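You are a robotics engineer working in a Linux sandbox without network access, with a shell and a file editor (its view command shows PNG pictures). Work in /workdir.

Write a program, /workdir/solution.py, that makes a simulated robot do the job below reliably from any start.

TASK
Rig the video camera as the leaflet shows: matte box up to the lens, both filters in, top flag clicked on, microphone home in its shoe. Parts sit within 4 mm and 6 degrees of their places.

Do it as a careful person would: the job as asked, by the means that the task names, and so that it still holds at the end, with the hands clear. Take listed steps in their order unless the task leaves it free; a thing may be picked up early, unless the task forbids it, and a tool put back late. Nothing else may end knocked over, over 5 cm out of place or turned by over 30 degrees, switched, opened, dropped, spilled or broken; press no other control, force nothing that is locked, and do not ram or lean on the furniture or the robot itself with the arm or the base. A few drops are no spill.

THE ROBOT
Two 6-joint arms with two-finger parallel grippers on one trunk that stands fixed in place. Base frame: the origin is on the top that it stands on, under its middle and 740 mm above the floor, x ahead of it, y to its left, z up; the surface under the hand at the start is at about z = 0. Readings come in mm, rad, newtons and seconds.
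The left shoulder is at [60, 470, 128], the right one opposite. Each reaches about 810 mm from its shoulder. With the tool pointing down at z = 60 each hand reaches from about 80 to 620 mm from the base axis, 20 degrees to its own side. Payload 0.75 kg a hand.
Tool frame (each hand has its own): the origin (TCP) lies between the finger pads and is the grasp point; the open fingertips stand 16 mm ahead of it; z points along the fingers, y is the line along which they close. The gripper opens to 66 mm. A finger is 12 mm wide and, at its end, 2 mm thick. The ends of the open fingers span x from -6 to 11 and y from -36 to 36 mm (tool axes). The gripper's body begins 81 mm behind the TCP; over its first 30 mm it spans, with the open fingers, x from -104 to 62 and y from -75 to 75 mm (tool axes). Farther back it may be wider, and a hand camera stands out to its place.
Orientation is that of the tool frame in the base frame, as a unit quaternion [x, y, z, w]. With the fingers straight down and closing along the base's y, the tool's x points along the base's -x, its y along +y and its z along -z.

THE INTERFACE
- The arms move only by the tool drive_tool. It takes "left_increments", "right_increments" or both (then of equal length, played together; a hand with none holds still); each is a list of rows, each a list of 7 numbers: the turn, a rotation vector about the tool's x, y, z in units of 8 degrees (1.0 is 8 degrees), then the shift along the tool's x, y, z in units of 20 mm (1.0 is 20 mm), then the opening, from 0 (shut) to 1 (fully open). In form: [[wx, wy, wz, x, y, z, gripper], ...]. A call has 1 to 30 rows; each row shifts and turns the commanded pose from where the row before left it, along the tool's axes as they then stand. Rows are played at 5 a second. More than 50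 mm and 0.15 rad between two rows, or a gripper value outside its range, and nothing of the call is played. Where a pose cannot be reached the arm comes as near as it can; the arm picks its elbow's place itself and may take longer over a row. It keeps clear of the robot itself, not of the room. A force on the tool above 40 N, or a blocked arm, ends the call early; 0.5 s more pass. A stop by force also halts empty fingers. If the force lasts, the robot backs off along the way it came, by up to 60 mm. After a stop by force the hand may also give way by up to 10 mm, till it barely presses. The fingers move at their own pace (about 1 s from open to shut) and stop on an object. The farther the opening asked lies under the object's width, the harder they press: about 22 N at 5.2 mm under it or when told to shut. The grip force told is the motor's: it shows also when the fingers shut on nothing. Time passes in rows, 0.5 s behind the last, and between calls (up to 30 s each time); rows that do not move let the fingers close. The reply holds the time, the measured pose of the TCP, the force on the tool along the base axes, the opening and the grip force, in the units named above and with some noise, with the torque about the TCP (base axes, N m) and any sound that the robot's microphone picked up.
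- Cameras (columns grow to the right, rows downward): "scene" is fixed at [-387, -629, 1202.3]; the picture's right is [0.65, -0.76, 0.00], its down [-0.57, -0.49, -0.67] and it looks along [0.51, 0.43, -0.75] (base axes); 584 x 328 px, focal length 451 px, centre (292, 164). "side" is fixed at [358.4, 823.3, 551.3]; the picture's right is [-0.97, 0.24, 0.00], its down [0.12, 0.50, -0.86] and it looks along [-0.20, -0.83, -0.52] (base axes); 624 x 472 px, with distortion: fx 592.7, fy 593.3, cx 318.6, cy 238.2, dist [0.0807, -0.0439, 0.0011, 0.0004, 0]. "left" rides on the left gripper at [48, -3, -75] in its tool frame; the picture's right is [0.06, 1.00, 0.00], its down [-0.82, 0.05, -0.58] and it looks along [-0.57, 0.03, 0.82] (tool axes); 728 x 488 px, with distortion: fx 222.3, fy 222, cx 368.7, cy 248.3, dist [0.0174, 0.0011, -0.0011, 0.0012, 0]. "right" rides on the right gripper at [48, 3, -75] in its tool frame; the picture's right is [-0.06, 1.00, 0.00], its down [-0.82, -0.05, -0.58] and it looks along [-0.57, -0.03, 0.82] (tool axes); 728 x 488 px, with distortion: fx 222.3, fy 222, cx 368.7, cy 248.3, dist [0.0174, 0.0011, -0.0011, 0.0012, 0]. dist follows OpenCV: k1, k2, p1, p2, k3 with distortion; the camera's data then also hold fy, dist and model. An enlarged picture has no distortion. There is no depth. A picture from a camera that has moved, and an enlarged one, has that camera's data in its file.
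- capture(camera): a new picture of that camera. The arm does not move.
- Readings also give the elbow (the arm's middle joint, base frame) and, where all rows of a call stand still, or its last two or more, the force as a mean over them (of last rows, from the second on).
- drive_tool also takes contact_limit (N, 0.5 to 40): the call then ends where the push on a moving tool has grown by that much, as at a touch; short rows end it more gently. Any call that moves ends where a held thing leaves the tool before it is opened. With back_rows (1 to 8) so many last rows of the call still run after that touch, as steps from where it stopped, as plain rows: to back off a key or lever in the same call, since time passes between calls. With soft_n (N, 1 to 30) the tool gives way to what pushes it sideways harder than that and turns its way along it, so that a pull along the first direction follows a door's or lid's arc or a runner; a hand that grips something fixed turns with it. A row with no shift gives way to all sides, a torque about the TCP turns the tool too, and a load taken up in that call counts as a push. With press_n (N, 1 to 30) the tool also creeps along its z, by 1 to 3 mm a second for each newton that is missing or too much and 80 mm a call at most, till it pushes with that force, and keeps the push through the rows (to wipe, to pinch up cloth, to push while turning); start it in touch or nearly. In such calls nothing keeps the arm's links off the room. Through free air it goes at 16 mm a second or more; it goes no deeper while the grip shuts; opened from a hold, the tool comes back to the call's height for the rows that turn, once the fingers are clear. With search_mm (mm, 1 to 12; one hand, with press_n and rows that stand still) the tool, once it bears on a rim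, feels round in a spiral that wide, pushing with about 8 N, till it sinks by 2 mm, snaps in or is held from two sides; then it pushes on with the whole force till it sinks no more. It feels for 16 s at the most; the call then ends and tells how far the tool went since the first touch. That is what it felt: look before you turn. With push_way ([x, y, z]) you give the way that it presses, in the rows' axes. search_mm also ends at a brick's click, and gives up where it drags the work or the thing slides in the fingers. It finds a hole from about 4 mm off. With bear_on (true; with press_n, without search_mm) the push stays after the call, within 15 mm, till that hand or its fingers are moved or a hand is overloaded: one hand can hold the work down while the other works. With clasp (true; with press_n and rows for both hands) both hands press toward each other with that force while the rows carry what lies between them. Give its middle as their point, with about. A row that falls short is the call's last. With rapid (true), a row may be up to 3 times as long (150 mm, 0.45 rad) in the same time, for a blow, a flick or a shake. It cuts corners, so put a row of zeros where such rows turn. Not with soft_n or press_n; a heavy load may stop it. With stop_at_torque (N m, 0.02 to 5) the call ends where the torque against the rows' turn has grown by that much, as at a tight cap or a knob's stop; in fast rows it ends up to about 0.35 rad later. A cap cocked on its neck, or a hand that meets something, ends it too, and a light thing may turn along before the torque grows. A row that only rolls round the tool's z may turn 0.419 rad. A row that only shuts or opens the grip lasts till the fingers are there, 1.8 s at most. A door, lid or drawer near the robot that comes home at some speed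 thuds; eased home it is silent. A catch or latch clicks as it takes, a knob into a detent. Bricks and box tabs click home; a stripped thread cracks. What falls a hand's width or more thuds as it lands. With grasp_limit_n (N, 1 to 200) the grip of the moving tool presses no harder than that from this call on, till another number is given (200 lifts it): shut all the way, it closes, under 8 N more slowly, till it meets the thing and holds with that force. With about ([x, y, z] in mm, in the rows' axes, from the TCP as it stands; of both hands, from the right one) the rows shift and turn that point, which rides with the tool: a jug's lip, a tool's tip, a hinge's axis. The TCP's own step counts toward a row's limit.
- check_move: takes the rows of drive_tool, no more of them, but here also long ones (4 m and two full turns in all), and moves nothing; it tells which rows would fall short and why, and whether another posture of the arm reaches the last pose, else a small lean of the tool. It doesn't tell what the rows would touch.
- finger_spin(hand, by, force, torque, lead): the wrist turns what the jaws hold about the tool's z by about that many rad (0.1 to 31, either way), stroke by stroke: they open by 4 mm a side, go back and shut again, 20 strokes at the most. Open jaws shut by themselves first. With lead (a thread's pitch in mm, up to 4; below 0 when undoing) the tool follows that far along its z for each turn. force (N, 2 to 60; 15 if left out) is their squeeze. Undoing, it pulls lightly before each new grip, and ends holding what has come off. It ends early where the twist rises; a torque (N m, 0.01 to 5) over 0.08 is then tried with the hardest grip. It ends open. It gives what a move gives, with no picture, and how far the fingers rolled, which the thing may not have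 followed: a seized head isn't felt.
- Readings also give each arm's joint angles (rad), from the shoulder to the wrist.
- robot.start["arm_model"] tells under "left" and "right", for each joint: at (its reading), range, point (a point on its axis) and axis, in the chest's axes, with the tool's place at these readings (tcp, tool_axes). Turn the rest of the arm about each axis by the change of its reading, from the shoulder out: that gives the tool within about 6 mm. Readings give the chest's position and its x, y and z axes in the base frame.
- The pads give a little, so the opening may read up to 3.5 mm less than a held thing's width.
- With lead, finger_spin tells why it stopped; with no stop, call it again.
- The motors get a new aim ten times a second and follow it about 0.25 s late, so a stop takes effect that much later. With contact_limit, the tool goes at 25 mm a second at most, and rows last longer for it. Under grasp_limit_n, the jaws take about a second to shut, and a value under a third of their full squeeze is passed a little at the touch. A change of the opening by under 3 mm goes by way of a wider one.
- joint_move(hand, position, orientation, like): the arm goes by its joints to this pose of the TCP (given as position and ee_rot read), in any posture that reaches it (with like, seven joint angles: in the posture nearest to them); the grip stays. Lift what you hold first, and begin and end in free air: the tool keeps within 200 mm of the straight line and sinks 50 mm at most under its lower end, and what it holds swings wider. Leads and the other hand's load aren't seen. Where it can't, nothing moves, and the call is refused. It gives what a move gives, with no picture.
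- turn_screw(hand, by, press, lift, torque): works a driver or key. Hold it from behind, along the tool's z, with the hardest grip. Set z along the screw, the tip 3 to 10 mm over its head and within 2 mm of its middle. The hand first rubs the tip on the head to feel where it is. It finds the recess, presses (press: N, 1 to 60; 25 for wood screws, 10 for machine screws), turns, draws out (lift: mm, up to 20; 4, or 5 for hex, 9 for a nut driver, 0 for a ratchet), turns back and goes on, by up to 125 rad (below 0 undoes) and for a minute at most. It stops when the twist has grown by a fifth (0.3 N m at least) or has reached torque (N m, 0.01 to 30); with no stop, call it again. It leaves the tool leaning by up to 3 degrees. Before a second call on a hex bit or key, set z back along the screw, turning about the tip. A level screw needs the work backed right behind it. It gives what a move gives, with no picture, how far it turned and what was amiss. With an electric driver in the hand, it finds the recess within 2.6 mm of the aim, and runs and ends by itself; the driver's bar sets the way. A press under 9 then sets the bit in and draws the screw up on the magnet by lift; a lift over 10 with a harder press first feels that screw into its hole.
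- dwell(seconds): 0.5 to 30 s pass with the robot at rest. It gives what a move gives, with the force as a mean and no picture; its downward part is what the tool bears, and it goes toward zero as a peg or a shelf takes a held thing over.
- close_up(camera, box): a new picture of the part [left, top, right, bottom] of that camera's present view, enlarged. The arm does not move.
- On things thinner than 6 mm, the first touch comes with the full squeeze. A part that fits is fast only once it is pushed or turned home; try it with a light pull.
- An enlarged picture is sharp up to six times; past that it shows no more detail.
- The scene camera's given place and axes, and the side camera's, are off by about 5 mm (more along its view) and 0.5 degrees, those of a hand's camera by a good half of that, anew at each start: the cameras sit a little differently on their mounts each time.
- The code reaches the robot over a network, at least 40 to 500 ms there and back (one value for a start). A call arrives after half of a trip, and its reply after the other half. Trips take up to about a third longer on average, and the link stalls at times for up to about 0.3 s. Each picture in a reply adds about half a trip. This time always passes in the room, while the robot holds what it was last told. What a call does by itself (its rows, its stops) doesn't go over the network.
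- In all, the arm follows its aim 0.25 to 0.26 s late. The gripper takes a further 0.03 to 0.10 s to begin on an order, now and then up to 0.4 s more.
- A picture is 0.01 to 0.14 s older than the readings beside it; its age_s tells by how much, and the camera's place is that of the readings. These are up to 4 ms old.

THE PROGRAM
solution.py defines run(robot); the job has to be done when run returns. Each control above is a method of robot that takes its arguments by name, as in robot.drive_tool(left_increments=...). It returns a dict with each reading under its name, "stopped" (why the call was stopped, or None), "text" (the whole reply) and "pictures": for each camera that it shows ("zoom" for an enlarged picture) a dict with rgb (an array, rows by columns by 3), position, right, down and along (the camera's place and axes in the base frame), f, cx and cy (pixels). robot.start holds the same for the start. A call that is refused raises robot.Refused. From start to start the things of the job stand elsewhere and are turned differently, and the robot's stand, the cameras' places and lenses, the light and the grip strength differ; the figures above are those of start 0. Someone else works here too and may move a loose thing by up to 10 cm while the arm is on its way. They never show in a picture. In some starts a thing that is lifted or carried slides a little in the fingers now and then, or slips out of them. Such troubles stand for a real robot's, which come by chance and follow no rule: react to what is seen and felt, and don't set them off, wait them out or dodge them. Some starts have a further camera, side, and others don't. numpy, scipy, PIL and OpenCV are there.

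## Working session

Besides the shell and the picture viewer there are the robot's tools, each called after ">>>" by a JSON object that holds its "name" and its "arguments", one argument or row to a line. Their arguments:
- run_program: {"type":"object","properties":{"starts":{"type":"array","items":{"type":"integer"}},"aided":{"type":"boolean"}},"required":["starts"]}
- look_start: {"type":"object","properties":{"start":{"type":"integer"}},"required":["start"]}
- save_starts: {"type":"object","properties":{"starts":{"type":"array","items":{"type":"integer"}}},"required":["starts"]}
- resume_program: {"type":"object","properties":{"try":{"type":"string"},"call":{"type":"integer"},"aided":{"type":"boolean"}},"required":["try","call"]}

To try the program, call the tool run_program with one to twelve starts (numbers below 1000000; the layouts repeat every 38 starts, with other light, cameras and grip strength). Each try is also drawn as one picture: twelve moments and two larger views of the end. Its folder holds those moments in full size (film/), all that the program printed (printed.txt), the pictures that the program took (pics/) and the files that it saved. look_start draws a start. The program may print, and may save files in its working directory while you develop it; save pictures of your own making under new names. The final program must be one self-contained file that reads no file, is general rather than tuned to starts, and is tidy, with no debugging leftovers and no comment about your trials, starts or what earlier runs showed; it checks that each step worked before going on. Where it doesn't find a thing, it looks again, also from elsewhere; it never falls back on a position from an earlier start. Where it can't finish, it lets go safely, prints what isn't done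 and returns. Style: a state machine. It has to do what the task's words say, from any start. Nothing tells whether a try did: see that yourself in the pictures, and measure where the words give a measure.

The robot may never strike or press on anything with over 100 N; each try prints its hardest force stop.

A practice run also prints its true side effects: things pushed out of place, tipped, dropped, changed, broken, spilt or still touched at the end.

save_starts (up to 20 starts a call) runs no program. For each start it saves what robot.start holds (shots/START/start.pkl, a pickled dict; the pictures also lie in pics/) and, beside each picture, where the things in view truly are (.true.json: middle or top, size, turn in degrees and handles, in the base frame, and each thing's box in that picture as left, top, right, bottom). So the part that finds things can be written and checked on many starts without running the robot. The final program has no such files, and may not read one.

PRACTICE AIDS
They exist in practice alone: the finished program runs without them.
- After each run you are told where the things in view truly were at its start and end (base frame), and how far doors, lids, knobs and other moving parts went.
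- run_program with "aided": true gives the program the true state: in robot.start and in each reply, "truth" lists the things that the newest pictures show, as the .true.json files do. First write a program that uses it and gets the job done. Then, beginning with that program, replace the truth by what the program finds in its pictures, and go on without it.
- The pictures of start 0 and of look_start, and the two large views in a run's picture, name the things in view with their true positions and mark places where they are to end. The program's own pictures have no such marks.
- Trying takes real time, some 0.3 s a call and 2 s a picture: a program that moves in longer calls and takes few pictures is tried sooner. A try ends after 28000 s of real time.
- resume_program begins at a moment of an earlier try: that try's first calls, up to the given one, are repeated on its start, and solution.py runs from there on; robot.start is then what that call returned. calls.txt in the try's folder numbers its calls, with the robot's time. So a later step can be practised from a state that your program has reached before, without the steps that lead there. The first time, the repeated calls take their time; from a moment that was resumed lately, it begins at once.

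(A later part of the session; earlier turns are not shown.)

```bash
cd /workdir; cat src/a_geom.py src/e_arm.py src/f_world.py
```

```text
import collections
import functools
import itertools

import cv2
import numpy as np
from scipy.sparse.csgraph import dijkstra
from scipy.spatial import ConvexHull
from scipy.spatial.distance import cdist
from scipy.spatial.transform import Rotation

# ---------------------------------------------------------------- geometry

X, Y, Z = np.eye(3)
DEG = np.pi / 180


def rot(v):
    return cv2.Rodrigues(np.asarray(v, float))[0]


def rotvec(R):
    return Rotation.from_matrix(R[:3, :3]).as_rotvec()


def pose(R=None, p=(0, 0, 0)):
    T = np.eye(4)
    if R is not None:
        T[:3, :3] = R
    T[:3, 3] = p
    return T


def shift(x=0.0, y=0.0, z=0.0):
    return pose(None, (x, y, z))


def turn(v):
    return pose(rot(v))


def inv(T):
    return pose(T[:3, :3].T, -T[:3, :3].T @ T[:3, 3])


def apply(T, P):
    return np.asarray(P, float) @ T[:3, :3].T + T[:3, 3]


def norm(v):
    return np.linalg.norm(v, axis=-1)


def unit(v):
    v = np.asarray(v, float)
    return v / np.maximum(norm(v), 1e-12)[..., None]


def nudge(d):
    """The pose of a shift and a rotation vector, given as six numbers."""
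    return pose(rot(d[3:]), d[:3])


def offset(T):
    return np.r_[T[:3, 3], rotvec(T)]


def adjoint(T):
    """Carries a small motion from the axes of T to those that T is given in."""
    R = T[:3, :3]
    A = np.zeros((6, 6))
    A[:3, :3] = A[3:, 3:] = R
    A[:3, 3:] = np.cross(T[:3, 3], R.T).T
    return A


def upright(up):
    """The shortest turn that brings a direction to the vertical."""
    axis = np.cross(up, Z)
    return turn(np.arccos(np.clip(up[2], -1, 1)) * (unit(axis) if axis.any() else Y))


def directions(n):
    """So many directions, spread evenly."""
    z, a = 1 - (2 * np.arange(n) + 1) / n, 2.39996 * np.arange(n)
    return np.c_[np.sqrt(1 - z * z) * np.cos(a), np.sqrt(1 - z * z) * np.sin(a), z]


def corners(*spans):
    return np.array(list(itertools.product(*spans)), float)


def spread6(mm, degrees):
    """Six standard deviations: three of place and three of turn."""
    return np.r_[np.broadcast_to(mm, 3), np.broadcast_to(degrees, 3) * DEG]


# -------------------------------------------------------------------- arms

OTHER = {'left': 'right', 'right': 'left'}
NO_PUSH = np.zeros((2, 3))


class Setback(Exception):
    """A step did not work."""


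class Arm:
    """Kinematics and joint-space motion of one arm; both arms count their angles the same way round."""

    GIVE = np.array([6.0, 3.4, 3.2, 15.0, 5.0, 20.0]) * 1e-3        # rad per N m
    FRICTION = np.array([4.2, 2.0, 6.5, 2.0, 2.5, 3.5]) * 1e-3      # rad
    LEVER = np.array([450, 500, 350, 200, 200, 50])
    FULL_GAP = 66.0

    def __init__(self, robot, name):
        self.robot, self.name = robot, name
        model, used = robot.start['arm_model'][name], [0, 1, 3, 4, 5, 6]
        shoulder, elbow, wrist = np.array(model['point'])[[1, 3, 5]]
        self.shoulder = shoulder + np.round(robot.start['chest position'])
        self.upper, self.fore, self.tool = norm(elbow - shoulder), norm(wrist - elbow), norm(model['tcp'] - wrist)
        self.crook = model['at'][3] - np.arccos(unit(elbow - shoulder) @ unit(wrist - elbow))
        self.low, self.high = np.array(model['range'])[used].T + [[0.1], [-0.1]]
        self.low[2], self.low[4] = self.crook + 0.3, 0.2
        self.clicked = False
        self.take(robot.start)
        self.aim, self.opening, self.aim_known = self.reading, self.gap, False
        self.learnt = np.zeros((6, 2))
        self.learnt_doubt = np.tile(np.diag([2e-3, 1.2e-3]) ** 2, (6, 1, 1))

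    def frames(self, q):
        """The tool's pose, and each joint's axis with a point on it."""
        waist = rot(q[0] * Z)
        elbow = self.shoulder + self.upper * waist @ rot((q[1] + self.crook) * Y) @ Z
        fore = waist @ rot((q[1] + q[2]) * Y) @ rot(q[3] * Z)
        wrist = elbow + self.fore * fore[:, 2]
        R = fore @ rot(q[4] * Y) @ rot(q[5] * Z)
        axes = np.array([Z, waist[:, 1], waist[:, 1], fore[:, 2], fore[:, 1], R[:, 2]])
        points = np.array([self.shoulder, self.shoulder, elbow, wrist, wrist, wrist])
        return pose(R, wrist + self.tool * R[:, 2]), axes, points

    def forward(self, q):
        return self.frames(q)[0]

    def inverse(self, T):
        w = T[:3, 3] - self.tool * T[:3, 2] - self.shoulder
        bend = np.arccos(np.clip((w @ w - self.upper ** 2 - self.fore ** 2) / (2 * self.upper * self.fore), -1, 1))
        lean = np.arctan2(np.hypot(w[0], w[1]), w[2])
        lean -= np.arctan2(self.fore * np.sin(bend), self.upper + self.fore * np.cos(bend))
        waist = np.arctan2(w[1], w[0])
        R = (rot(waist * Z) @ rot((lean + bend) * Y)).T @ T[:3, :3]
        return np.array([waist, lean - self.crook, bend + self.crook, np.arctan2(R[1, 2], R[0, 2]),
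                         np.arccos(np.clip(R[2, 2], -1, 1)), np.arctan2(R[2, 1], -R[2, 0])])

    def leeway(self, q):
        """How far the joints stay from the ends of their useful range."""
        return min((q - self.low).min(), (self.high - q).min())

    def take(self, reply):
        self.note(pose(Rotation.from_quat(reply[self.name + '_ee_rot']).as_matrix(), reply[self.name + '_position']))
        self.gap = reply[self.name + '_finger_gap']
        self.clicked |= any(sound in reply['text'].lower() for sound in ('click', 'snap'))

    def note(self, reading):
        self.reading, self.q = reading, self.inverse(reading)

    def play(self, aims):
        """Sends a row for each set of joint angles; tells why the robot stopped early, if it did."""
        rows = []
        for q in aims:
            T = self.forward(q)
            step, self.aim = offset(inv(self.aim) @ T), T
            n = int(max(norm(step[:3]) / 48, norm(step[3:]) / 0.145)) + 1
            for k in range(n):
                part = offset(inv(nudge(step * k / n)) @ nudge(step * (k + 1) / n))
                rows.append(np.r_[part[3:] / (8 * DEG), part[:3] / 20, np.clip(self.opening / self.FULL_GAP, 0, 1)].tolist())
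        known, self.aim_known = self.aim_known, False
        for first in range(0, len(rows), 30):
            reply = self.robot.drive_tool(**{self.name + '_increments': rows[first:first + 30]})
            self.take(reply)
            if reply['stopped'] or 'as far as the arm can' in reply['text']:
                self.aim = self.forward(self.aim_for(self.q))
                return reply['stopped'] or 'out of reach'
        self.aim_known = known
        return None

    def anchor(self):
        """Rows count from the commanded pose, which only a move to a given pose makes known. Needs free air."""
        T = self.forward(self.aim_for(self.q))
        try:
            self.take(self.robot.joint_move(hand=self.name, position=T[:3, 3].tolist(),
                                            orientation=Rotation.from_matrix(T[:3, :3]).as_quat().tolist()))
        except self.robot.Refused:
            return
        self.aim, self.aim_known = T, True

    def aim_for(self, q, way=0.0, push=NO_PUSH):
        """The command that brings the joints to q against weight and friction, and pushes: a force, a tool point."""
        T, axes, points = self.frames(q)
        torque = np.cross(axes, apply(T, push[1]) - points) @ push[0] / 1000
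        for last, at, weight in ((2, points[1:3].mean(0), 7.8), (3, points[2:4].mean(0), 7.4), (6, apply(T, (-15, 0, -120)), 6.9)):
            torque[:last] += np.cross(axes, at - points)[:last, 2] * weight / 1000
        friction = self.FRICTION + self.learnt[:, 1]
        friction[1] += 1.3e-3 * abs(torque[1])
        return q + self.GIVE * torque + self.learnt[:, 0] + way * friction

    def grip(self, opening):
        self.opening = opening
        self.play([self.aim_for(self.q)] * 5)

    def between(self, a, b, mm, angle):
        """Joint angles from a to b, in steps of the tool no longer than given."""
        poses = [self.forward(a + s * (b - a)) for s in np.linspace(0, 1, 7)]
        steps = np.array([offset(inv(A) @ B) for A, B in zip(poses, poses[1:])])
        n = int(np.ceil(6 * max(norm(steps[:, :3]).max() / mm, norm(steps[:, 3:]).max() / angle) + 1e-9))
        return [a + (b - a) * k / n for k in range(1, n + 1)]

    def travel(self, stations, pace=30.0):
        """Goes through the stations, starting and stopping gently."""
        if not self.aim_known:
            self.anchor()
        aims, a = [], self.q
        for b in stations:
            n = len(self.between(a, b, pace, pace * 0.0045)) + 2
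            speed = np.minimum(np.minimum(np.arange(1, n + 1), np.arange(n, 0, -1)), 3)
            aims += [self.aim_for(a + s * (b - a)) for s in np.cumsum(speed) / speed.sum()]
            a = b
        stopped = self.play(aims + aims[-1:])
        if stopped:
            raise Setback(f'the {self.name} arm was stopped on its way ({stopped})')

    def creep(self, stations, pace=3.0, free=True, push=NO_PUSH):
        """Moves finely: each joint is aimed ahead by what its friction takes, and relaxed at the end.

        In free air the result also refines what is known of each joint's sag and friction.
        """
        aims, a, way = [], self.q, np.zeros(6)
        for b in stations:
            turned = np.where(abs(b - a) * self.LEVER > 0.05, np.sign(b - a), way)
            steps = ([a] if (turned != way)[:3].any() else []) + self.between(a, b, pace, pace * 0.008)
            aims += [self.aim_for(q, turned, push) for q in steps]
            a, way = b, turned
        stopped = self.play(aims + aims[-1:] * 2 + [self.aim_for(a, 0.0, push)])
        for j in np.flatnonzero(way) if free and not stopped else ():
            row, doubt = np.array([1, way[j]]), self.learnt_doubt[j]
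            doubt += np.diag([5e-4, 2.5e-4]) ** 2
            gain = doubt @ row / (row @ doubt @ row + 2e-3 ** 2)
            doubt -= np.outer(gain, row @ doubt)
            self.learnt[j] += gain * np.clip(a[j] - self.q[j], -8e-3, 8e-3)
        return stopped


# ---------------------------------------------------------------- estimate

class Fit:
    """The pose T of a shape in a camera's frame that best matches a picture's edges, near a guess."""

    def __init__(self, picture, shape, guess, covariance, blockers):
        self.picture, self.shape, self.guess, self.blockers = picture, shape, guess, blockers
        self.stiffness = np.linalg.inv(covariance)
        self.T, self.quality, self.count, self.surprise, self.information = guess, 0.0, 0, 0.0, np.zeros((6, 6))
        self.merit = -np.inf
        for start in self.candidates(guess, np.linalg.cholesky(covariance)):
            self.refine(start)

    def candidates(self, T, root):
        """A few rough poses, from a random search that narrows step by step."""
        sight = Sight(self.picture, self.shape, T, self.blockers, most=220)
        self.count = len(sight)
        if len(sight) < 12:
            return []
        random = np.random.default_rng(0)
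        flow = sight.flow @ root
        power, modes = np.linalg.eigh(np.einsum('nik,nil->kl', flow, flow) / len(sight))
        pixels = np.sqrt(np.maximum(power, 1e-9))
        flow = np.float32(flow @ modes).reshape(-1, 6).T
        z = random.normal(size=(3000 if pixels[-1] > 8 else 600, 6)) * np.where(pixels > 0.7, 1.3, 0.5)
        z[0] = 0
        wide = pixels[-1] > 20
        for slack in [s for s in (16, 8, 4, 2) if s <= max(2, pixels[-1]) and not (wide and s == 2)]:
            for _ in range(3):
                uv = sight.uv + (z @ flow).reshape(len(z), -1, 2)
                score = self.picture.closeness(uv, sight.normal, slack) @ sight.weight / sight.weight.sum()
                z = z[np.argsort(0.003 * (z * z).sum(1) - score)]
                leaders = z[distinct(z[:300] * pixels, 0.8 * slack, 14)]
                jitter = random.normal(size=(36 * len(leaders), 6)) * np.minimum(0.6, 0.5 * slack / pixels)
                z = np.vstack([leaders, np.repeat(leaders, 36, 0) + jitter])
        poses = [T @ nudge(root @ modes @ leader) for leader in leaders[distinct(leaders * pixels, 3, 3)]]
        if wide:
            narrow = root @ modes * np.minimum(0.8, 7 / pixels)
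            return [closer for rough in poses[:2] for closer in self.candidates(rough, narrow)[:2]]
        return poses

    def refine(self, T):
        for width in (3.0, 1.8, 1.2):
            sight = Sight(self.picture, self.shape, T, self.blockers)
            if len(sight) < 12:
                return
            where, clear = self.picture.crossings(sight.uv, sight.normal, int(2 * width) + 3)
            n, J = np.arange(len(sight)), sight.across
            gone, step = offset(inv(self.guess) @ T), np.zeros(6)
            for _ in range(4):
                agree = clear * np.exp(-0.5 * ((where - (J @ step)[:, None]) / np.hypot(width, sight.blur)[:, None]) ** 2)
                pick = agree.argmax(1)
                weight = agree[n, pick] * sight.precision
                information = J.T @ (J * weight[:, None])
                step = np.linalg.solve(information + self.stiffness, J.T @ (weight * where[n, pick]) - self.stiffness @ gone)
            T = T @ nudge(step)
        quality = agree[n, pick] @ sight.weight / sight.weight.sum()
        surprise = (gone + step) @ self.stiffness @ (gone + step)
        merit = quality - 0.002 * surprise - 2 / len(sight)
        if merit > self.merit:
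            self.T, self.quality, self.count, self.surprise, self.merit = T, quality, len(sight), surprise, merit
            self.information = information


def distinct(points, apart, most):
    """The numbers of the first points that each lie that far from all earlier chosen ones."""
    chosen, free = [], np.ones(len(points), bool)
    while free.any() and len(chosen) < most:
        chosen.append(free.argmax())
        free &= norm(points - points[chosen[-1]]) > apart
    return chosen


def seen_from(C, blockers):
    back = inv(C)
    return [(shape, back @ T, grow) for shape, T, grow in blockers]


class World:
    """One Kalman filter over the poses of things and cameras and the errors of the arms' readings."""

    OFFSET = np.array([1.2, 0.8, 1.0, 4.0, 2.0, 2.0]) * DEG
    PLAY = np.array([0.06, 0.06, 0.08, 0.25, 0.15, 0.25]) * DEG
    SAG = np.array([0.4, 0.5, 0.4]) * DEG
    FOOTING = np.array([3.0, 3.0, 1.5])

    def __init__(self, arms):
        self.arms = arms
        self.value, self.slot, self.parent, self.P = {}, {}, {}, np.zeros((0, 0))
        self.posture = {hand: arm.q for hand, arm in arms.items()}
        for hand in arms:
            self.put(hand, np.zeros(18), np.r_[self.OFFSET, self.PLAY, self.SAG, self.FOOTING])
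        for name in SHAPES:
            self.put(name, IN_STAND.get(name, np.eye(4)), spread6((0.7, 0.7, 0.3), (0.2, 1.5, 0.7)),
                     'stand' if name in IN_STAND else None)
        self.lost = set(SHAPES) - set(IN_STAND)

    def put(self, name, value, spread, parent=None):
        if name not in self.slot:
            self.slot[name] = len(self.P) + np.arange(len(spread))
            self.P = np.pad(self.P, (0, len(spread)))
        k = self.slot[name]
        self.P[k, :] = self.P[:, k] = 0
        self.P[k, k] = np.square(spread)
        self.value[name], self.parent[name] = value if name in self.arms else nudge(offset(value)), parent

    def loosen(self, name, spread, about=np.eye(4)):
        """Allows that a thing has moved by so much in the frame `about`, which is given in its own."""
        root = adjoint(about) * spread
        self.P[np.ix_(self.slot[name], self.slot[name])] += root @ root.T

    def unsettle(self, name, mm=5.0, degrees=5.0):
        """Allows that a thing has shifted where it is, and what it stands on has shifted on the table."""
        root = self.root(name)
        if root in SHAPES:
            self.loosen(root, spread6((mm, mm, 0), (0, 0, degrees)), pose(self.value[root][:3, :3].T, SHAPES[root].middle))
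        if root != name:
            self.loosen(name, spread6(mm, degrees), shift(*SHAPES[name].middle))

    def attach(self, name, parent):
        T, G = self.relation(name, parent)
        F = np.eye(len(self.P))
        F[self.slot[name]] = G
        self.P = F @ self.P @ F.T
        self.value[name], self.parent[name] = nudge(offset(T)), parent

    def things(self):
        """The things whose places are known."""
        return [name for name in SHAPES if self.root(name) not in self.lost]

    def root(self, name):
        return self.root(self.parent[name]) if self.parent[name] else name

    def follow_arms(self):
        """The play in the joints changes as they move."""
        for hand, arm in self.arms.items():
            keep = np.exp(-0.02 - abs(arm.q - self.posture[hand]).max() / 0.25)
            self.posture[hand] = arm.q
            k = self.slot[hand][6:12]
            self.value[hand][6:12] *= keep
            self.P[k, :] *= keep
            self.P[:, k] *= keep
            self.P[k, k] += (1 - keep ** 2) * self.PLAY ** 2

    @staticmethod
    def joint_errors(q):
        """How the true joint angles differ from those read, per unit of each error term."""
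        upper, fore, tool = np.sin([q[1] + 0.2, q[1] + q[2], q[1] + q[2] + q[4] * np.cos(q[3])])
        sag = np.zeros((6, 3))
        sag[[1, 2, 4], [0, 1, 2]] = 0.7 * upper + 0.5 * fore + 0.1 * tool - 0.6, fore + 0.2 * tool - 0.9, tool
        return np.c_[np.eye(6), np.eye(6), sag, np.zeros((6, 3))]

    def hand_frames(self, hand, q):
        T, axes, points = self.arms[hand].frames(q + self.joint_errors(q) @ self.value[hand])
        footing = self.value[hand][15:]
        return shift(*footing) @ T, axes, points + footing

    def joints_for(self, hand, T):
        """The joint readings at which the hand truly has the pose T."""
        q = self.arms[hand].inverse(shift(*-self.value[hand][15:]) @ T)
        return q - self.joint_errors(q - self.value[hand][:6]) @ self.value[hand]

    def locate(self, name):
        """A frame's pose, and how it moves, in its own axes, with the filter's state."""
        if name is None:
            return np.eye(4), np.zeros((6, len(self.P)))
        if name in self.arms:
            q = self.arms[name].q
            T, axes, points = self.hand_frames(name, q)
            own = np.r_[np.cross(points, axes).T, axes.T] @ self.joint_errors(q)
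            own[:3, 15:] = np.eye(3)
            J = np.zeros((6, len(self.P)))
            J[:, self.slot[name]] = adjoint(inv(T)) @ own
            return T, J
        T, J = self.locate(self.parent[name])
        J = adjoint(inv(self.value[name])) @ J
        J[:, self.slot[name]] += np.eye(6)
        return T @ self.value[name], J

    def relation(self, name, frame):
        (A, JA), (B, JB) = self.locate(name), self.locate(frame)
        T = inv(B) @ A
        return T, JA - adjoint(inv(T)) @ JB

    def where(self, name, frame=None):
        return self.relation(name, frame)[0]

    def doubt(self, name, frame, point=(0, 0, 0)):
        """Standard deviations of a thing's pose in a frame, taken at one of its points."""
        G = adjoint(shift(*-np.array(point, float))) @ self.relation(name, frame)[1]
        return np.sqrt(np.maximum(np.diag(G @ self.P @ G.T), 0))

    def covariance(self, name, frame):
        G = self.relation(name, frame)[1]
        return G @ self.P @ G.T + np.diag(spread6(0.01, 0.005) ** 2)

    def correct(self, name, frame, T, information):
        """Takes in that the thing has the pose T in the frame, with the given information matrix."""
        moved = np.zeros(len(self.P))
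        for _ in range(3):
            now, G = self.relation(name, frame)
            gain = self.P @ G.T @ information @ np.linalg.inv(np.eye(6) + G @ self.P @ G.T @ information)
            step = gain @ (offset(inv(now) @ T) + G @ moved) - moved
            moved += step
            for key, value in self.value.items():
                d = step[self.slot[key]]
                self.value[key] = value + d if key in self.arms else value @ nudge(d)
        self.P = self.P - gain @ G @ self.P
        self.P = (self.P + self.P.T) / 2

    def limbs(self, hand, q):
        shoulder, elbow, wrist = self.hand_frames(hand, q)[2][1:4]
        found = [(PEDESTAL, shift(*shoulder))]
        for a, b in ((shoulder, elbow), (elbow, wrist)):
            u, v = spokes(unit(b - a), 4)[:2]
            found.append((LIMB, pose(np.c_[u, v, unit(b - a)], a)))
        return found

    def shape(self, name):
        return hand_shape(round(self.arms[name].gap)) if name in self.arms else SHAPES[name]

    def blockers(self, name, camera, absent=None):
        """All that may stand between a camera and a thing: shapes, poses and margins."""
        found = [(TRUNK, np.eye(4), 6.0)]
        for hand in sorted(set(self.arms) - {absent}):
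            found += [(shape, T, 6.0) for shape, T in self.limbs(hand, self.arms[hand].q)]
            if hand != name:
                found.append((self.shape(hand), self.where(hand), 0.7 if camera == hand else 2.0))
        return found + [(SHAPES[other], self.where(other), 0.0 if other in ('stand', 'box') else 0.3)
                        for other in self.things() if other != name]

    def fit(self, picture, eye, name, extra=0.0, within=1e3 * np.eye(6)):
        """Fits a thing as far from its estimate as the doubt and `extra` allow, but not much beyond `within`."""
        shape = self.shape(name)
        slack, bound = (adjoint(shift(*shape.middle)) @ root for root in (np.diag(spread6(0.5, 0.4) + extra), within))
        covariance = 2 * self.covariance(name, eye) + slack @ slack.T
        covariance = np.linalg.inv(np.linalg.inv(covariance) + np.linalg.inv(bound @ bound.T))
        blockers = seen_from(self.where(eye), self.blockers(name, self.parent[eye]))
        return Fit(picture, shape, self.where(name, eye), covariance, blockers)

    def absorb(self, fit, eye, name):
        """Takes a fit in, less the pull of its guess, and with no more trust than the models deserve."""
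        H = fit.information + 1e-4 * fit.stiffness
        gone = offset(inv(fit.guess) @ fit.T)
        T = fit.T @ nudge(np.linalg.solve(H + 0.3 * fit.stiffness, fit.stiffness @ gone))
        middle = fit.shape.middle
        root = np.c_[adjoint(shift(*middle)) * spread6(0.08, 0.05), np.r_[0.003 * (inv(T)[:3, 3] - middle), 0, 0, 0]]
        self.correct(name, eye, T, np.linalg.inv(np.linalg.inv(H) + root @ root.T))
```

```bash
cd /workdir; cat src/g_vision.py src/h_plan.py src/j_hands.py
```

```text
# ------------------------------------------------------------------ vision

def camera_pose(data):
    u, _, v = np.linalg.svd(np.c_[data['right'], data['down'], data['along']])
    return pose(u @ v, data['position'])


def eye_of(camera):
    return camera + ' eye'


class Vision:
    """Takes pictures and feeds what they show to the estimate."""

    def __init__(self, robot, world):
        self.robot, self.world = robot, world
        self.lens, self.mount = {}, {}
        for camera, data in robot.start['pictures'].items():
            self.lens[camera] = Picture(data)
            if camera in world.arms:
                self.mount[camera] = inv(world.arms[camera].reading) @ camera_pose(data)
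                world.put(eye_of(camera), self.mount[camera], spread6((1.6, 1.6, 2.9), 0.3), camera)
                self.match(self.lens[camera], camera, camera)
            else:
                world.put(eye_of(camera), camera_pose(data), spread6((4, 4, 8), 0.45))
        self.fixed = [camera for camera in self.lens if camera not in self.mount]

    def shoot(self, camera, points=None):
        """A new picture, enlarged to the given points of the base frame; None if they are out of view."""
        lens = self.lens[camera]
        if points is None:
            data = self.robot.capture(camera=camera)['pictures'][camera]
        else:
            C = apply(inv(self.world.where(eye_of(camera))), points)
            full = np.array([lens.width, lens.height])
            uv = np.clip(lens.project(C[C[:, 2] > 10]), 0, full)
            if not len(uv) or np.ptp(uv, axis=0).min() < 3:
                return None
            size = full * np.clip((np.ptp(uv, axis=0) + 14) / full, 1 / 6, 0.99).max()
            low = np.clip((uv.min(0) + uv.max(0) - size) / 2, 0.5, full - size - 0.5)
            data = self.robot.close_up(camera=camera, box=np.r_[low, low + size].round(1).tolist())['pictures']['zoom']
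        if camera in self.mount:
            self.world.arms[camera].note(camera_pose(data) @ inv(self.mount[camera]))
        self.world.follow_arms()
        return Picture(data)

    def match(self, picture, camera, name):
        """Corrects a thing's pose by the picture, if it shows the thing about where it should be."""
        world, eye = self.world, eye_of(camera)
        fit = world.fit(picture, eye, name)
        if fit.count > 80 and (fit.quality < 0.65 or fit.surprise > 20) and name in SHAPES:
            wider = world.fit(picture, eye, name, extra=spread6(5, 5))
            if wider.count > 80 and wider.quality > max(0.62, fit.quality + 0.08 * (fit.surprise < 20) - 0.01):
                world.unsettle(name)
                fit = wider
        if fit.quality < 0.55 or fit.count < 25:
            return False
        world.absorb(fit, eye, name)
        return True

    def look(self, camera, names, points=None):
        """Looks at the things, or at these points of them; tells which were seen."""
        if points is None:
            points = np.vstack([apply(self.world.where(name), SHAPES[name].points) for name in names])
        picture = self.shoot(camera, points)
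        return [name for name in names if picture and self.match(picture, camera, name)]


# ---------------------------------------------------------------- planning

def separation(a, A, b, B, enough):
    """About how far apart two placed shapes are, if it is less than `enough`."""
    T = inv(B) @ A
    if -b.depth(apply(T, [a.middle]))[0] - a.reach > enough or -a.depth(apply(inv(T), [b.middle]))[0] - b.reach > enough:
        return enough
    return min(enough, -b.depth(apply(T, a.skin)).max(), -a.depth(apply(inv(T), b.skin)).max())


class Room:
    """The space that one arm, with what it carries, can move in."""

    AMPLE = 28.0

    def __init__(self, world, hand, gap=None, alone=False, reserved=()):
        self.world, self.hand, self.arm = world, hand, world.arms[hand]
        self.carried = [(hand_shape(round(self.arm.gap if gap is None else gap)), np.eye(4))] + self.load(hand)
        self.fixed = [(TRUNK, np.eye(4), 12.0)]
        self.fixed += [(SHAPES[name], world.where(name), 8.0 if name == 'leaflet' else 0.0) for name in world.things()
                       if world.root(name) not in world.arms]
        other = OTHER[hand]
        for q in [] if alone else [world.arms[other].q, *reserved]:
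            T = world.hand_frames(other, q)[0]
            self.fixed += [(shape, B, 15.0) for shape, B in world.limbs(other, q) + [(world.shape(other), T)]]
            self.fixed += [(shape, T @ B, 0.0) for shape, B in self.load(other)]

    def load(self, hand):
        return [(SHAPES[name], self.world.where(name, hand)) for name in SHAPES if self.world.root(name) == hand]

    def clearance(self, q):
        T = self.world.hand_frames(self.hand, q)[0]
        pedestal, upper, fore = self.world.limbs(self.hand, q)
        carried = [(shape, T @ B) for shape, B in self.carried]
        least = self.AMPLE
        for shape, A in carried:
            least = min(least, apply(A, shape.points)[:, 2].min())
            for own in (pedestal, upper):
                least = separation(shape, A, *own, least)
        for shape, A in carried + [upper, fore]:
            for other, B, margin in self.fixed:
                least = separation(shape, A, other, B, least + margin) - margin
        return least

    def raised(self, q, up, back):
        """The posture with the wrist higher and drawn in, and the tool as it was if the wrist allows."""
        T, _, points = self.arm.frames(q)
        wrist = points[3] - self.arm.shoulder
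        out = norm(wrist[:2])
        moved = np.r_[wrist[:2] * max(out - back, min(out, 230)) / out, min(wrist[2] + up, 470)]
        moved[:2] *= min(1, np.sqrt(580 ** 2 - moved[2] ** 2) / norm(moved[:2]))
        return np.clip(self.arm.inverse(shift(*(moved - wrist)) @ T), self.arm.low, self.arm.high)

    def route(self, goal, thorough=True):
        """Stations of a free way from where the arm is to the goal, or None."""
        a = self.arm.q
        nodes = np.array([a, goal] + [self.raised(a + s * (goal - a), up, back)
                                      for s in (0, 0.5, 1) for up in (40, 110, 220) for back in (0, 110, 300)])
        stations = self.link(nodes, self.AMPLE - 3)
        if stations is None and thorough:
            more = np.repeat(nodes[:2], 20, 0) + np.random.default_rng(0).normal(0, 0.25, (40, 6))
            more = [q for q in np.clip(more, self.arm.low, self.arm.high) if self.clearance(q) > 14]
            stations = self.link(np.array([*nodes, *more]), 12)
        return stations

    def link(self, nodes, berth):
        """The shortest way from the first node to the second, by any of the others, that keeps that berth."""
        ends = np.array([self.clearance(q) for q in nodes[:2]])

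        def free(i, j):
            for q in self.arm.between(nodes[i], nodes[j], 22, 0.15):
                needed = (ends - 3 + 0.1 * norm((q - nodes[:2]) * Arm.LEVER)).min()
                if self.clearance(q) < min(needed, berth):
                    return False
            return True

        cost, checked = cdist(nodes * Arm.LEVER, nodes * Arm.LEVER) + 60, set()
        for _ in range(4 * len(nodes)):
            before = dijkstra(cost, indices=1, return_predecessors=True)[1]
            path = [0]
            while before[path[-1]] >= 0:
                path.append(before[path[-1]])
            if len(path) == 1:
                break
            for leg in zip(path, path[1:]):
                if leg not in checked and not free(*leg):
                    cost[leg] = cost[leg[::-1]] = 0
                    break
                checked.add(leg)
            else:
                return nodes[path[1:]]
        return None

    def viewpoints(self, spot, distances, heights=(15, 30, 50, 75)):
        """Postures in which the hand's camera has the spot in its free view, each with the camera's pose."""
        mount = self.world.where(eye_of(self.hand), self.hand)
        for distance, height, bearing, dip in itertools.product(distances, heights, range(0, 360, 15), (3, 20, 52)):
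            R = rot(bearing * DEG * Z) @ rot((90 + height + dip) * DEG * Y)
            ray = rot(bearing * DEG * Z) @ rot(height * DEG * Y) @ X
            T = pose(R, spot - distance * ray - R @ mount[:3, 3])
            q = self.world.joints_for(self.hand, T)
            if self.arm.leeway(q) > 0.03 and abs(q[3]) < 2:
                yield q, T @ mount


# ------------------------------------------------------------------- parts

PAD = np.array([3.5, 0, 12])
LIFT = 40

# The tool's pose on a part, the width between the pads, the opening to come with, and whether it serves for fitting.
Grip = collections.namedtuple('Grip', 'pose width opening fits')


def grips(point, closing, width, opening, fits=True, step=4):
    """Grips with the pads at `point`, leaning every way about the line along which they close."""
    frames = [rot(lean * DEG * closing) @ np.c_[np.cross(Z, side * closing), side * closing, -Z]
              for lean in range(-180, 180, step) for side in (1, -1)]
    return [Grip(pose(R, point - R @ PAD), width, opening, fits) for R in frames]


def backed(T, mm):
    """A tool pose drawn back and up by so much."""
    return shift(*(mm * unit(Z - T[:3, 2]))) @ T


class Part:
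    """How a part is held, which of its directions may be up when it is set down, and how it goes into its place.

    It slides along its axis `way` for `slide` mm, with the middle or a corner of its nose, `lead`, going first.
    It is canted by the rotation vector `cant` till, `bite` mm in, the whole nose has entered.
    """

    def __init__(self, holds, ups, way, slide, nose, bite, lead=0 * X, cant=0 * X):
        self.grips, self.ups = holds, ups
        self.way, self.slide, self.bite, self.cant = way, slide, bite, cant
        self.nose, self.lead = np.array(nose, float), nose + lead
        self.across = np.eye(3)[way == 0]


BOX_GRIPS = grips((0, 0, 134.5), X, 55.8, 66) + [
    grip for side in (-1, 1) for x, y, width in ((19, 44.5, 3), (-20, 35.5, 21))
    for grip in grips((x, y * side, 100), Y, width, width + 18, False, 10)]
MIC_GRIPS = [grip._replace(pose=shift(z=30) @ turn(roll * DEG * X) @ grip.pose)
             for roll in range(-105, 106, 15) for grip in grips((-10, 0, -5), Y, 23.1, 42, step=6)]
PARTS = {'box': Part(BOX_GRIPS, [Z, Y, -Y], -X, 65.95, (-27.95, 0, 15.85), 6),
         'red': Part(grips((0, -21, 96.5), Y, 26, 42), [Z], -Z, 81, (0, 0, 0), 7, -37 * Y, 3 * DEG * X),
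         'blue': Part(grips((0, 21, 96.5), Y, 26, 42), [Z], -Z, 81, (0, 0, 0), 7, 37 * Y, -3 * DEG * X),
         'flag': Part(grips((-26.5, 0, 7.5), Y, 41.8, 58), [Z, X], -Z, 8.15, (-26.5, 0, 0), 3),
         'mic': Part(MIC_GRIPS, [Z], X, 30, (17.9, 0, 1.7), 5)}


class Hands:
    """Motions of the two hands, guided by the estimate."""

    def __init__(self, world, vision):
        self.world, self.vision, self.arms = world, vision, world.arms

    def goto(self, hand, q):
        stations = Room(self.world, hand).route(q)
        if stations is None:
            raise Setback(f'no free way for the {hand} arm')
        self.arms[hand].travel(stations)

    def lookout(self, hand, bearing=20, radius=200):
        """A high posture that looks down on the table, turned inward by the bearing; by default that of rest."""
        arm = self.arms[hand]
        inward = -bearing * DEG * np.sign(arm.shoulder[1])
        return arm.inverse(shift(*arm.shoulder) @ turn(inward * Z) @ pose(rot(np.pi * Y), (radius, 0, 130 + 0.2 * radius)))

    def park(self, hand):
        if abs(self.arms[hand].q - self.lookout(hand)).max() > 0.05:
            self.goto(hand, self.lookout(hand))

    def stations(self, hand, poses):
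        found, A = [], self.world.where(hand)
        for B in poses:
            step = offset(inv(A) @ B)
            n = int(max(norm(step[:3]) / 10, norm(step[3:]) / 0.08)) + 1
            found += [self.world.joints_for(hand, A @ nudge(step * k / n)) for k in range(1, n + 1)]
            A = B
        return found

    def glide(self, hand, *poses, **manner):
        """Moves the hand along straight lines through the poses."""
        return self.arms[hand].creep(self.stations(hand, poses), **manner)

    def trim(self, hand, goal, frame, tolerance, tries=5, free=True):
        """Nudges the fewest joints till a frame that rides with the hand is within the tolerances of its goal."""
        arm = self.arms[hand]
        for _ in range(tries):
            T, axes, points = self.world.hand_frames(hand, arm.q)
            miss = offset(inv(T @ frame) @ goal @ frame) / tolerance
            if abs(miss).max() < 1:
                return
            J = adjoint(inv(T @ frame)) @ np.r_[np.cross(points, axes).T, axes.T] / tolerance[:, None]
            steps = [np.linalg.solve((J * used).T @ (J * used) + np.eye(6) / 0.03 ** 2, (J * used).T @ miss)
                     for used in corners(*[(0, 1)] * 6)[1:]]
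            best = min(steps, key=lambda step: norm(miss - J @ step) ** 2 + 0.5 * np.count_nonzero(step))
            arm.creep([arm.q + best], free=free)

    def home(self, name, out=0.0):
        """A part's place on the rig, or so far short of it."""
        host, place = PLACES[name]
        return self.world.where(host) @ place @ shift(*(-out * PARTS[name].way))

    def miss(self, name):
        """How far a part's middle is from its place, in the axes of that place: a shift and a turn."""
        middle = shift(*SHAPES[name].middle)
        return offset(inv(self.home(name) @ middle) @ self.world.where(name) @ middle)

    def lead(self, name):
        """Where a part's leading point is, counted from its place."""
        return apply(inv(self.home(name)) @ self.world.where(name), PARTS[name].lead) - PARTS[name].lead

    def depth(self, name):
        """How far a part has gone in."""
        return PARTS[name].slide + self.lead(name) @ PARTS[name].way

    def engaged(self, name):
        part, depth = PARTS[name], self.depth(name)
        return (1.5 < depth < part.slide + 5 and norm(part.across @ self.lead(name)) < 3.5 + 0.05 * depth
                and norm(self.miss(name)[3:]) < 0.3)

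    def best_grip(self, name, options, there, before):
        """Of these hands and grips, that with most room and least stretch for taking a part by `before` to `there`."""
        world, here, rated, best = self.world, self.world.where(name), [], (-np.inf, None)
        for hand, grip in options:
            arm, poses = self.arms[hand], [T @ grip.pose for T in (here, there, shift(z=LIFT) @ here, before)]
            if max(T[2, 2] for T in poses) < 0.05:
                qs = np.array([world.joints_for(hand, T) for T in poses])
                leeway, lean = min(arm.leeway(q) for q in qs), np.arccos(np.clip([-T[2, 2] for T in poses], -1, 1))
                if leeway > 0:
                    bend = np.minimum(qs[:, 2] - arm.crook, 1.1)
                    rated.append((min(leeway, 0.25) + bend @ [0.2, 0, 0, 0.5] - 0.2 * lean.mean(), hand, grip, qs))
        for ease, hand, grip, qs in sorted(rated, key=lambda entry: -entry[0]):
            if ease < best[0]:
                break
            clear = min(Room(world, hand, gap, alone=True).clearance(q) for gap, q in zip((grip.opening, grip.width + 6), qs))
            score = ease - 0.06 * max(7 - clear, 0)
            if clear > -2.5 and score > best[0]:
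                best = score, (hand, grip)
        return best[1]

    def choose_grip(self, name):
        options = [(hand, grip) for hand in self.arms for grip in PARTS[name].grips if grip.fits]
        return self.best_grip(name, options, self.home(name), self.home(name, PARTS[name].slide + 8))

    def choose_layover(self, name):
        """A hand, a grip and a free place on the table at which to set a part down more as it has to sit."""
        world, shape, here, home = self.world, SHAPES[name], self.world.where(name), self.home(name)

        def awry(T):
            return 3 * np.arccos(np.clip(T[2, 2], -1, 1)) + norm(rotvec(inv(home) @ T))

        spots, choices = corners(range(120, 481, 60), range(-480, 481, 60), [15]), []
        for other, T in [(TRUNK, np.eye(4))] + [(SHAPES[thing], world.where(thing)) for thing in world.things() if thing != name]:
            spots = spots[other.depth(apply(inv(T), spots)) < -shape.reach - 40]
        for hand, arm in self.arms.items():
            postures = [(grip, world.joints_for(hand, here @ grip.pose)) for grip in PARTS[name].grips if (here @ grip.pose)[2, 2] < 0]
            options = [(hand, grip) for grip, q in postures
                       if arm.leeway(q) > 0 and Room(world, hand, grip.opening, alone=True).clearance(q) > -2.5]
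            handy = norm(spots - arm.shoulder - 340 * unit(home[:3, 3] - arm.shoulder + 200 * X))
            for k, up, yaw in itertools.product(np.argsort(handy)[:6], PARTS[name].ups, range(0, 360, 20)):
                T = shift(*spots[k, :2]) @ turn(yaw * DEG * Z) @ shape.resting(up)
                choices.append((awry(T) + 0.003 * handy[k], T, options[::1 + len(options) // 40]))
        for _, T, options in sorted(choices, key=lambda choice: choice[0]):
            chosen = self.best_grip(name, options, T, shift(z=LIFT) @ T)
            if chosen:
                return chosen, T
        raise Setback(f'the {TITLES[name]} cannot be gripped as it lies')

    def watch(self, hand, name, T, reserved):
        """Brings a free hand to where its camera best adds to what the other sees of a part at T and its place."""
        world, part, host, holder = self.world, PARTS[name], PLACES[name][0], OTHER[hand]
        nose, across = apply(T, part.nose), T[:3, :3] @ part.across.T
        scene = [(SHAPES[thing], world.where(thing), world.blockers(thing, holder, hand)) for thing in (name, host)]

        def knowledge(C):
            ray = nose - C[:3, 3]
            covariance = np.outer(ray, ray) * 0.005 ** 2
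            for shape, B, blockers in scene:
                lens = Lens(5 * norm(ray), centre=300 - 5 * norm(ray) * Lens(1, centre=(0, 0)).project(apply(inv(C), nose)))
                sight = Sight(lens, shape, inv(C) @ B, seen_from(C, blockers), most=150, spacing=14)
                J = sight.across @ adjoint(inv(B) @ shift(*nose)) / sight.scale[:, None] / (0.4 + 0.002 * norm(ray))
                covariance += np.linalg.inv(J.T @ (J * sight.weight[:, None]) + np.diag(spread6(2, 0.4) ** -2))[:3, :3]
                covariance += np.eye(3) / (1 + len(sight))
            return np.linalg.inv(covariance)

        known = 0.3 * knowledge(world.where(eye_of(holder)))
        room = Room(world, hand, reserved=reserved)
        for distances in ((140, 190, 250), (330, 420, 520)):
            views = [(np.trace(across.T @ np.linalg.inv(known + knowledge(C)) @ across), q)
                     for q, C in room.viewpoints(nose, distances)]
            for _, q in sorted(views, key=lambda view: view[0]):
                stations = room.route(q, thorough=False) if room.clearance(q) > 20 else None
                if stations is not None:
                    self.arms[hand].travel(stations)
                    return True
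        return False
```

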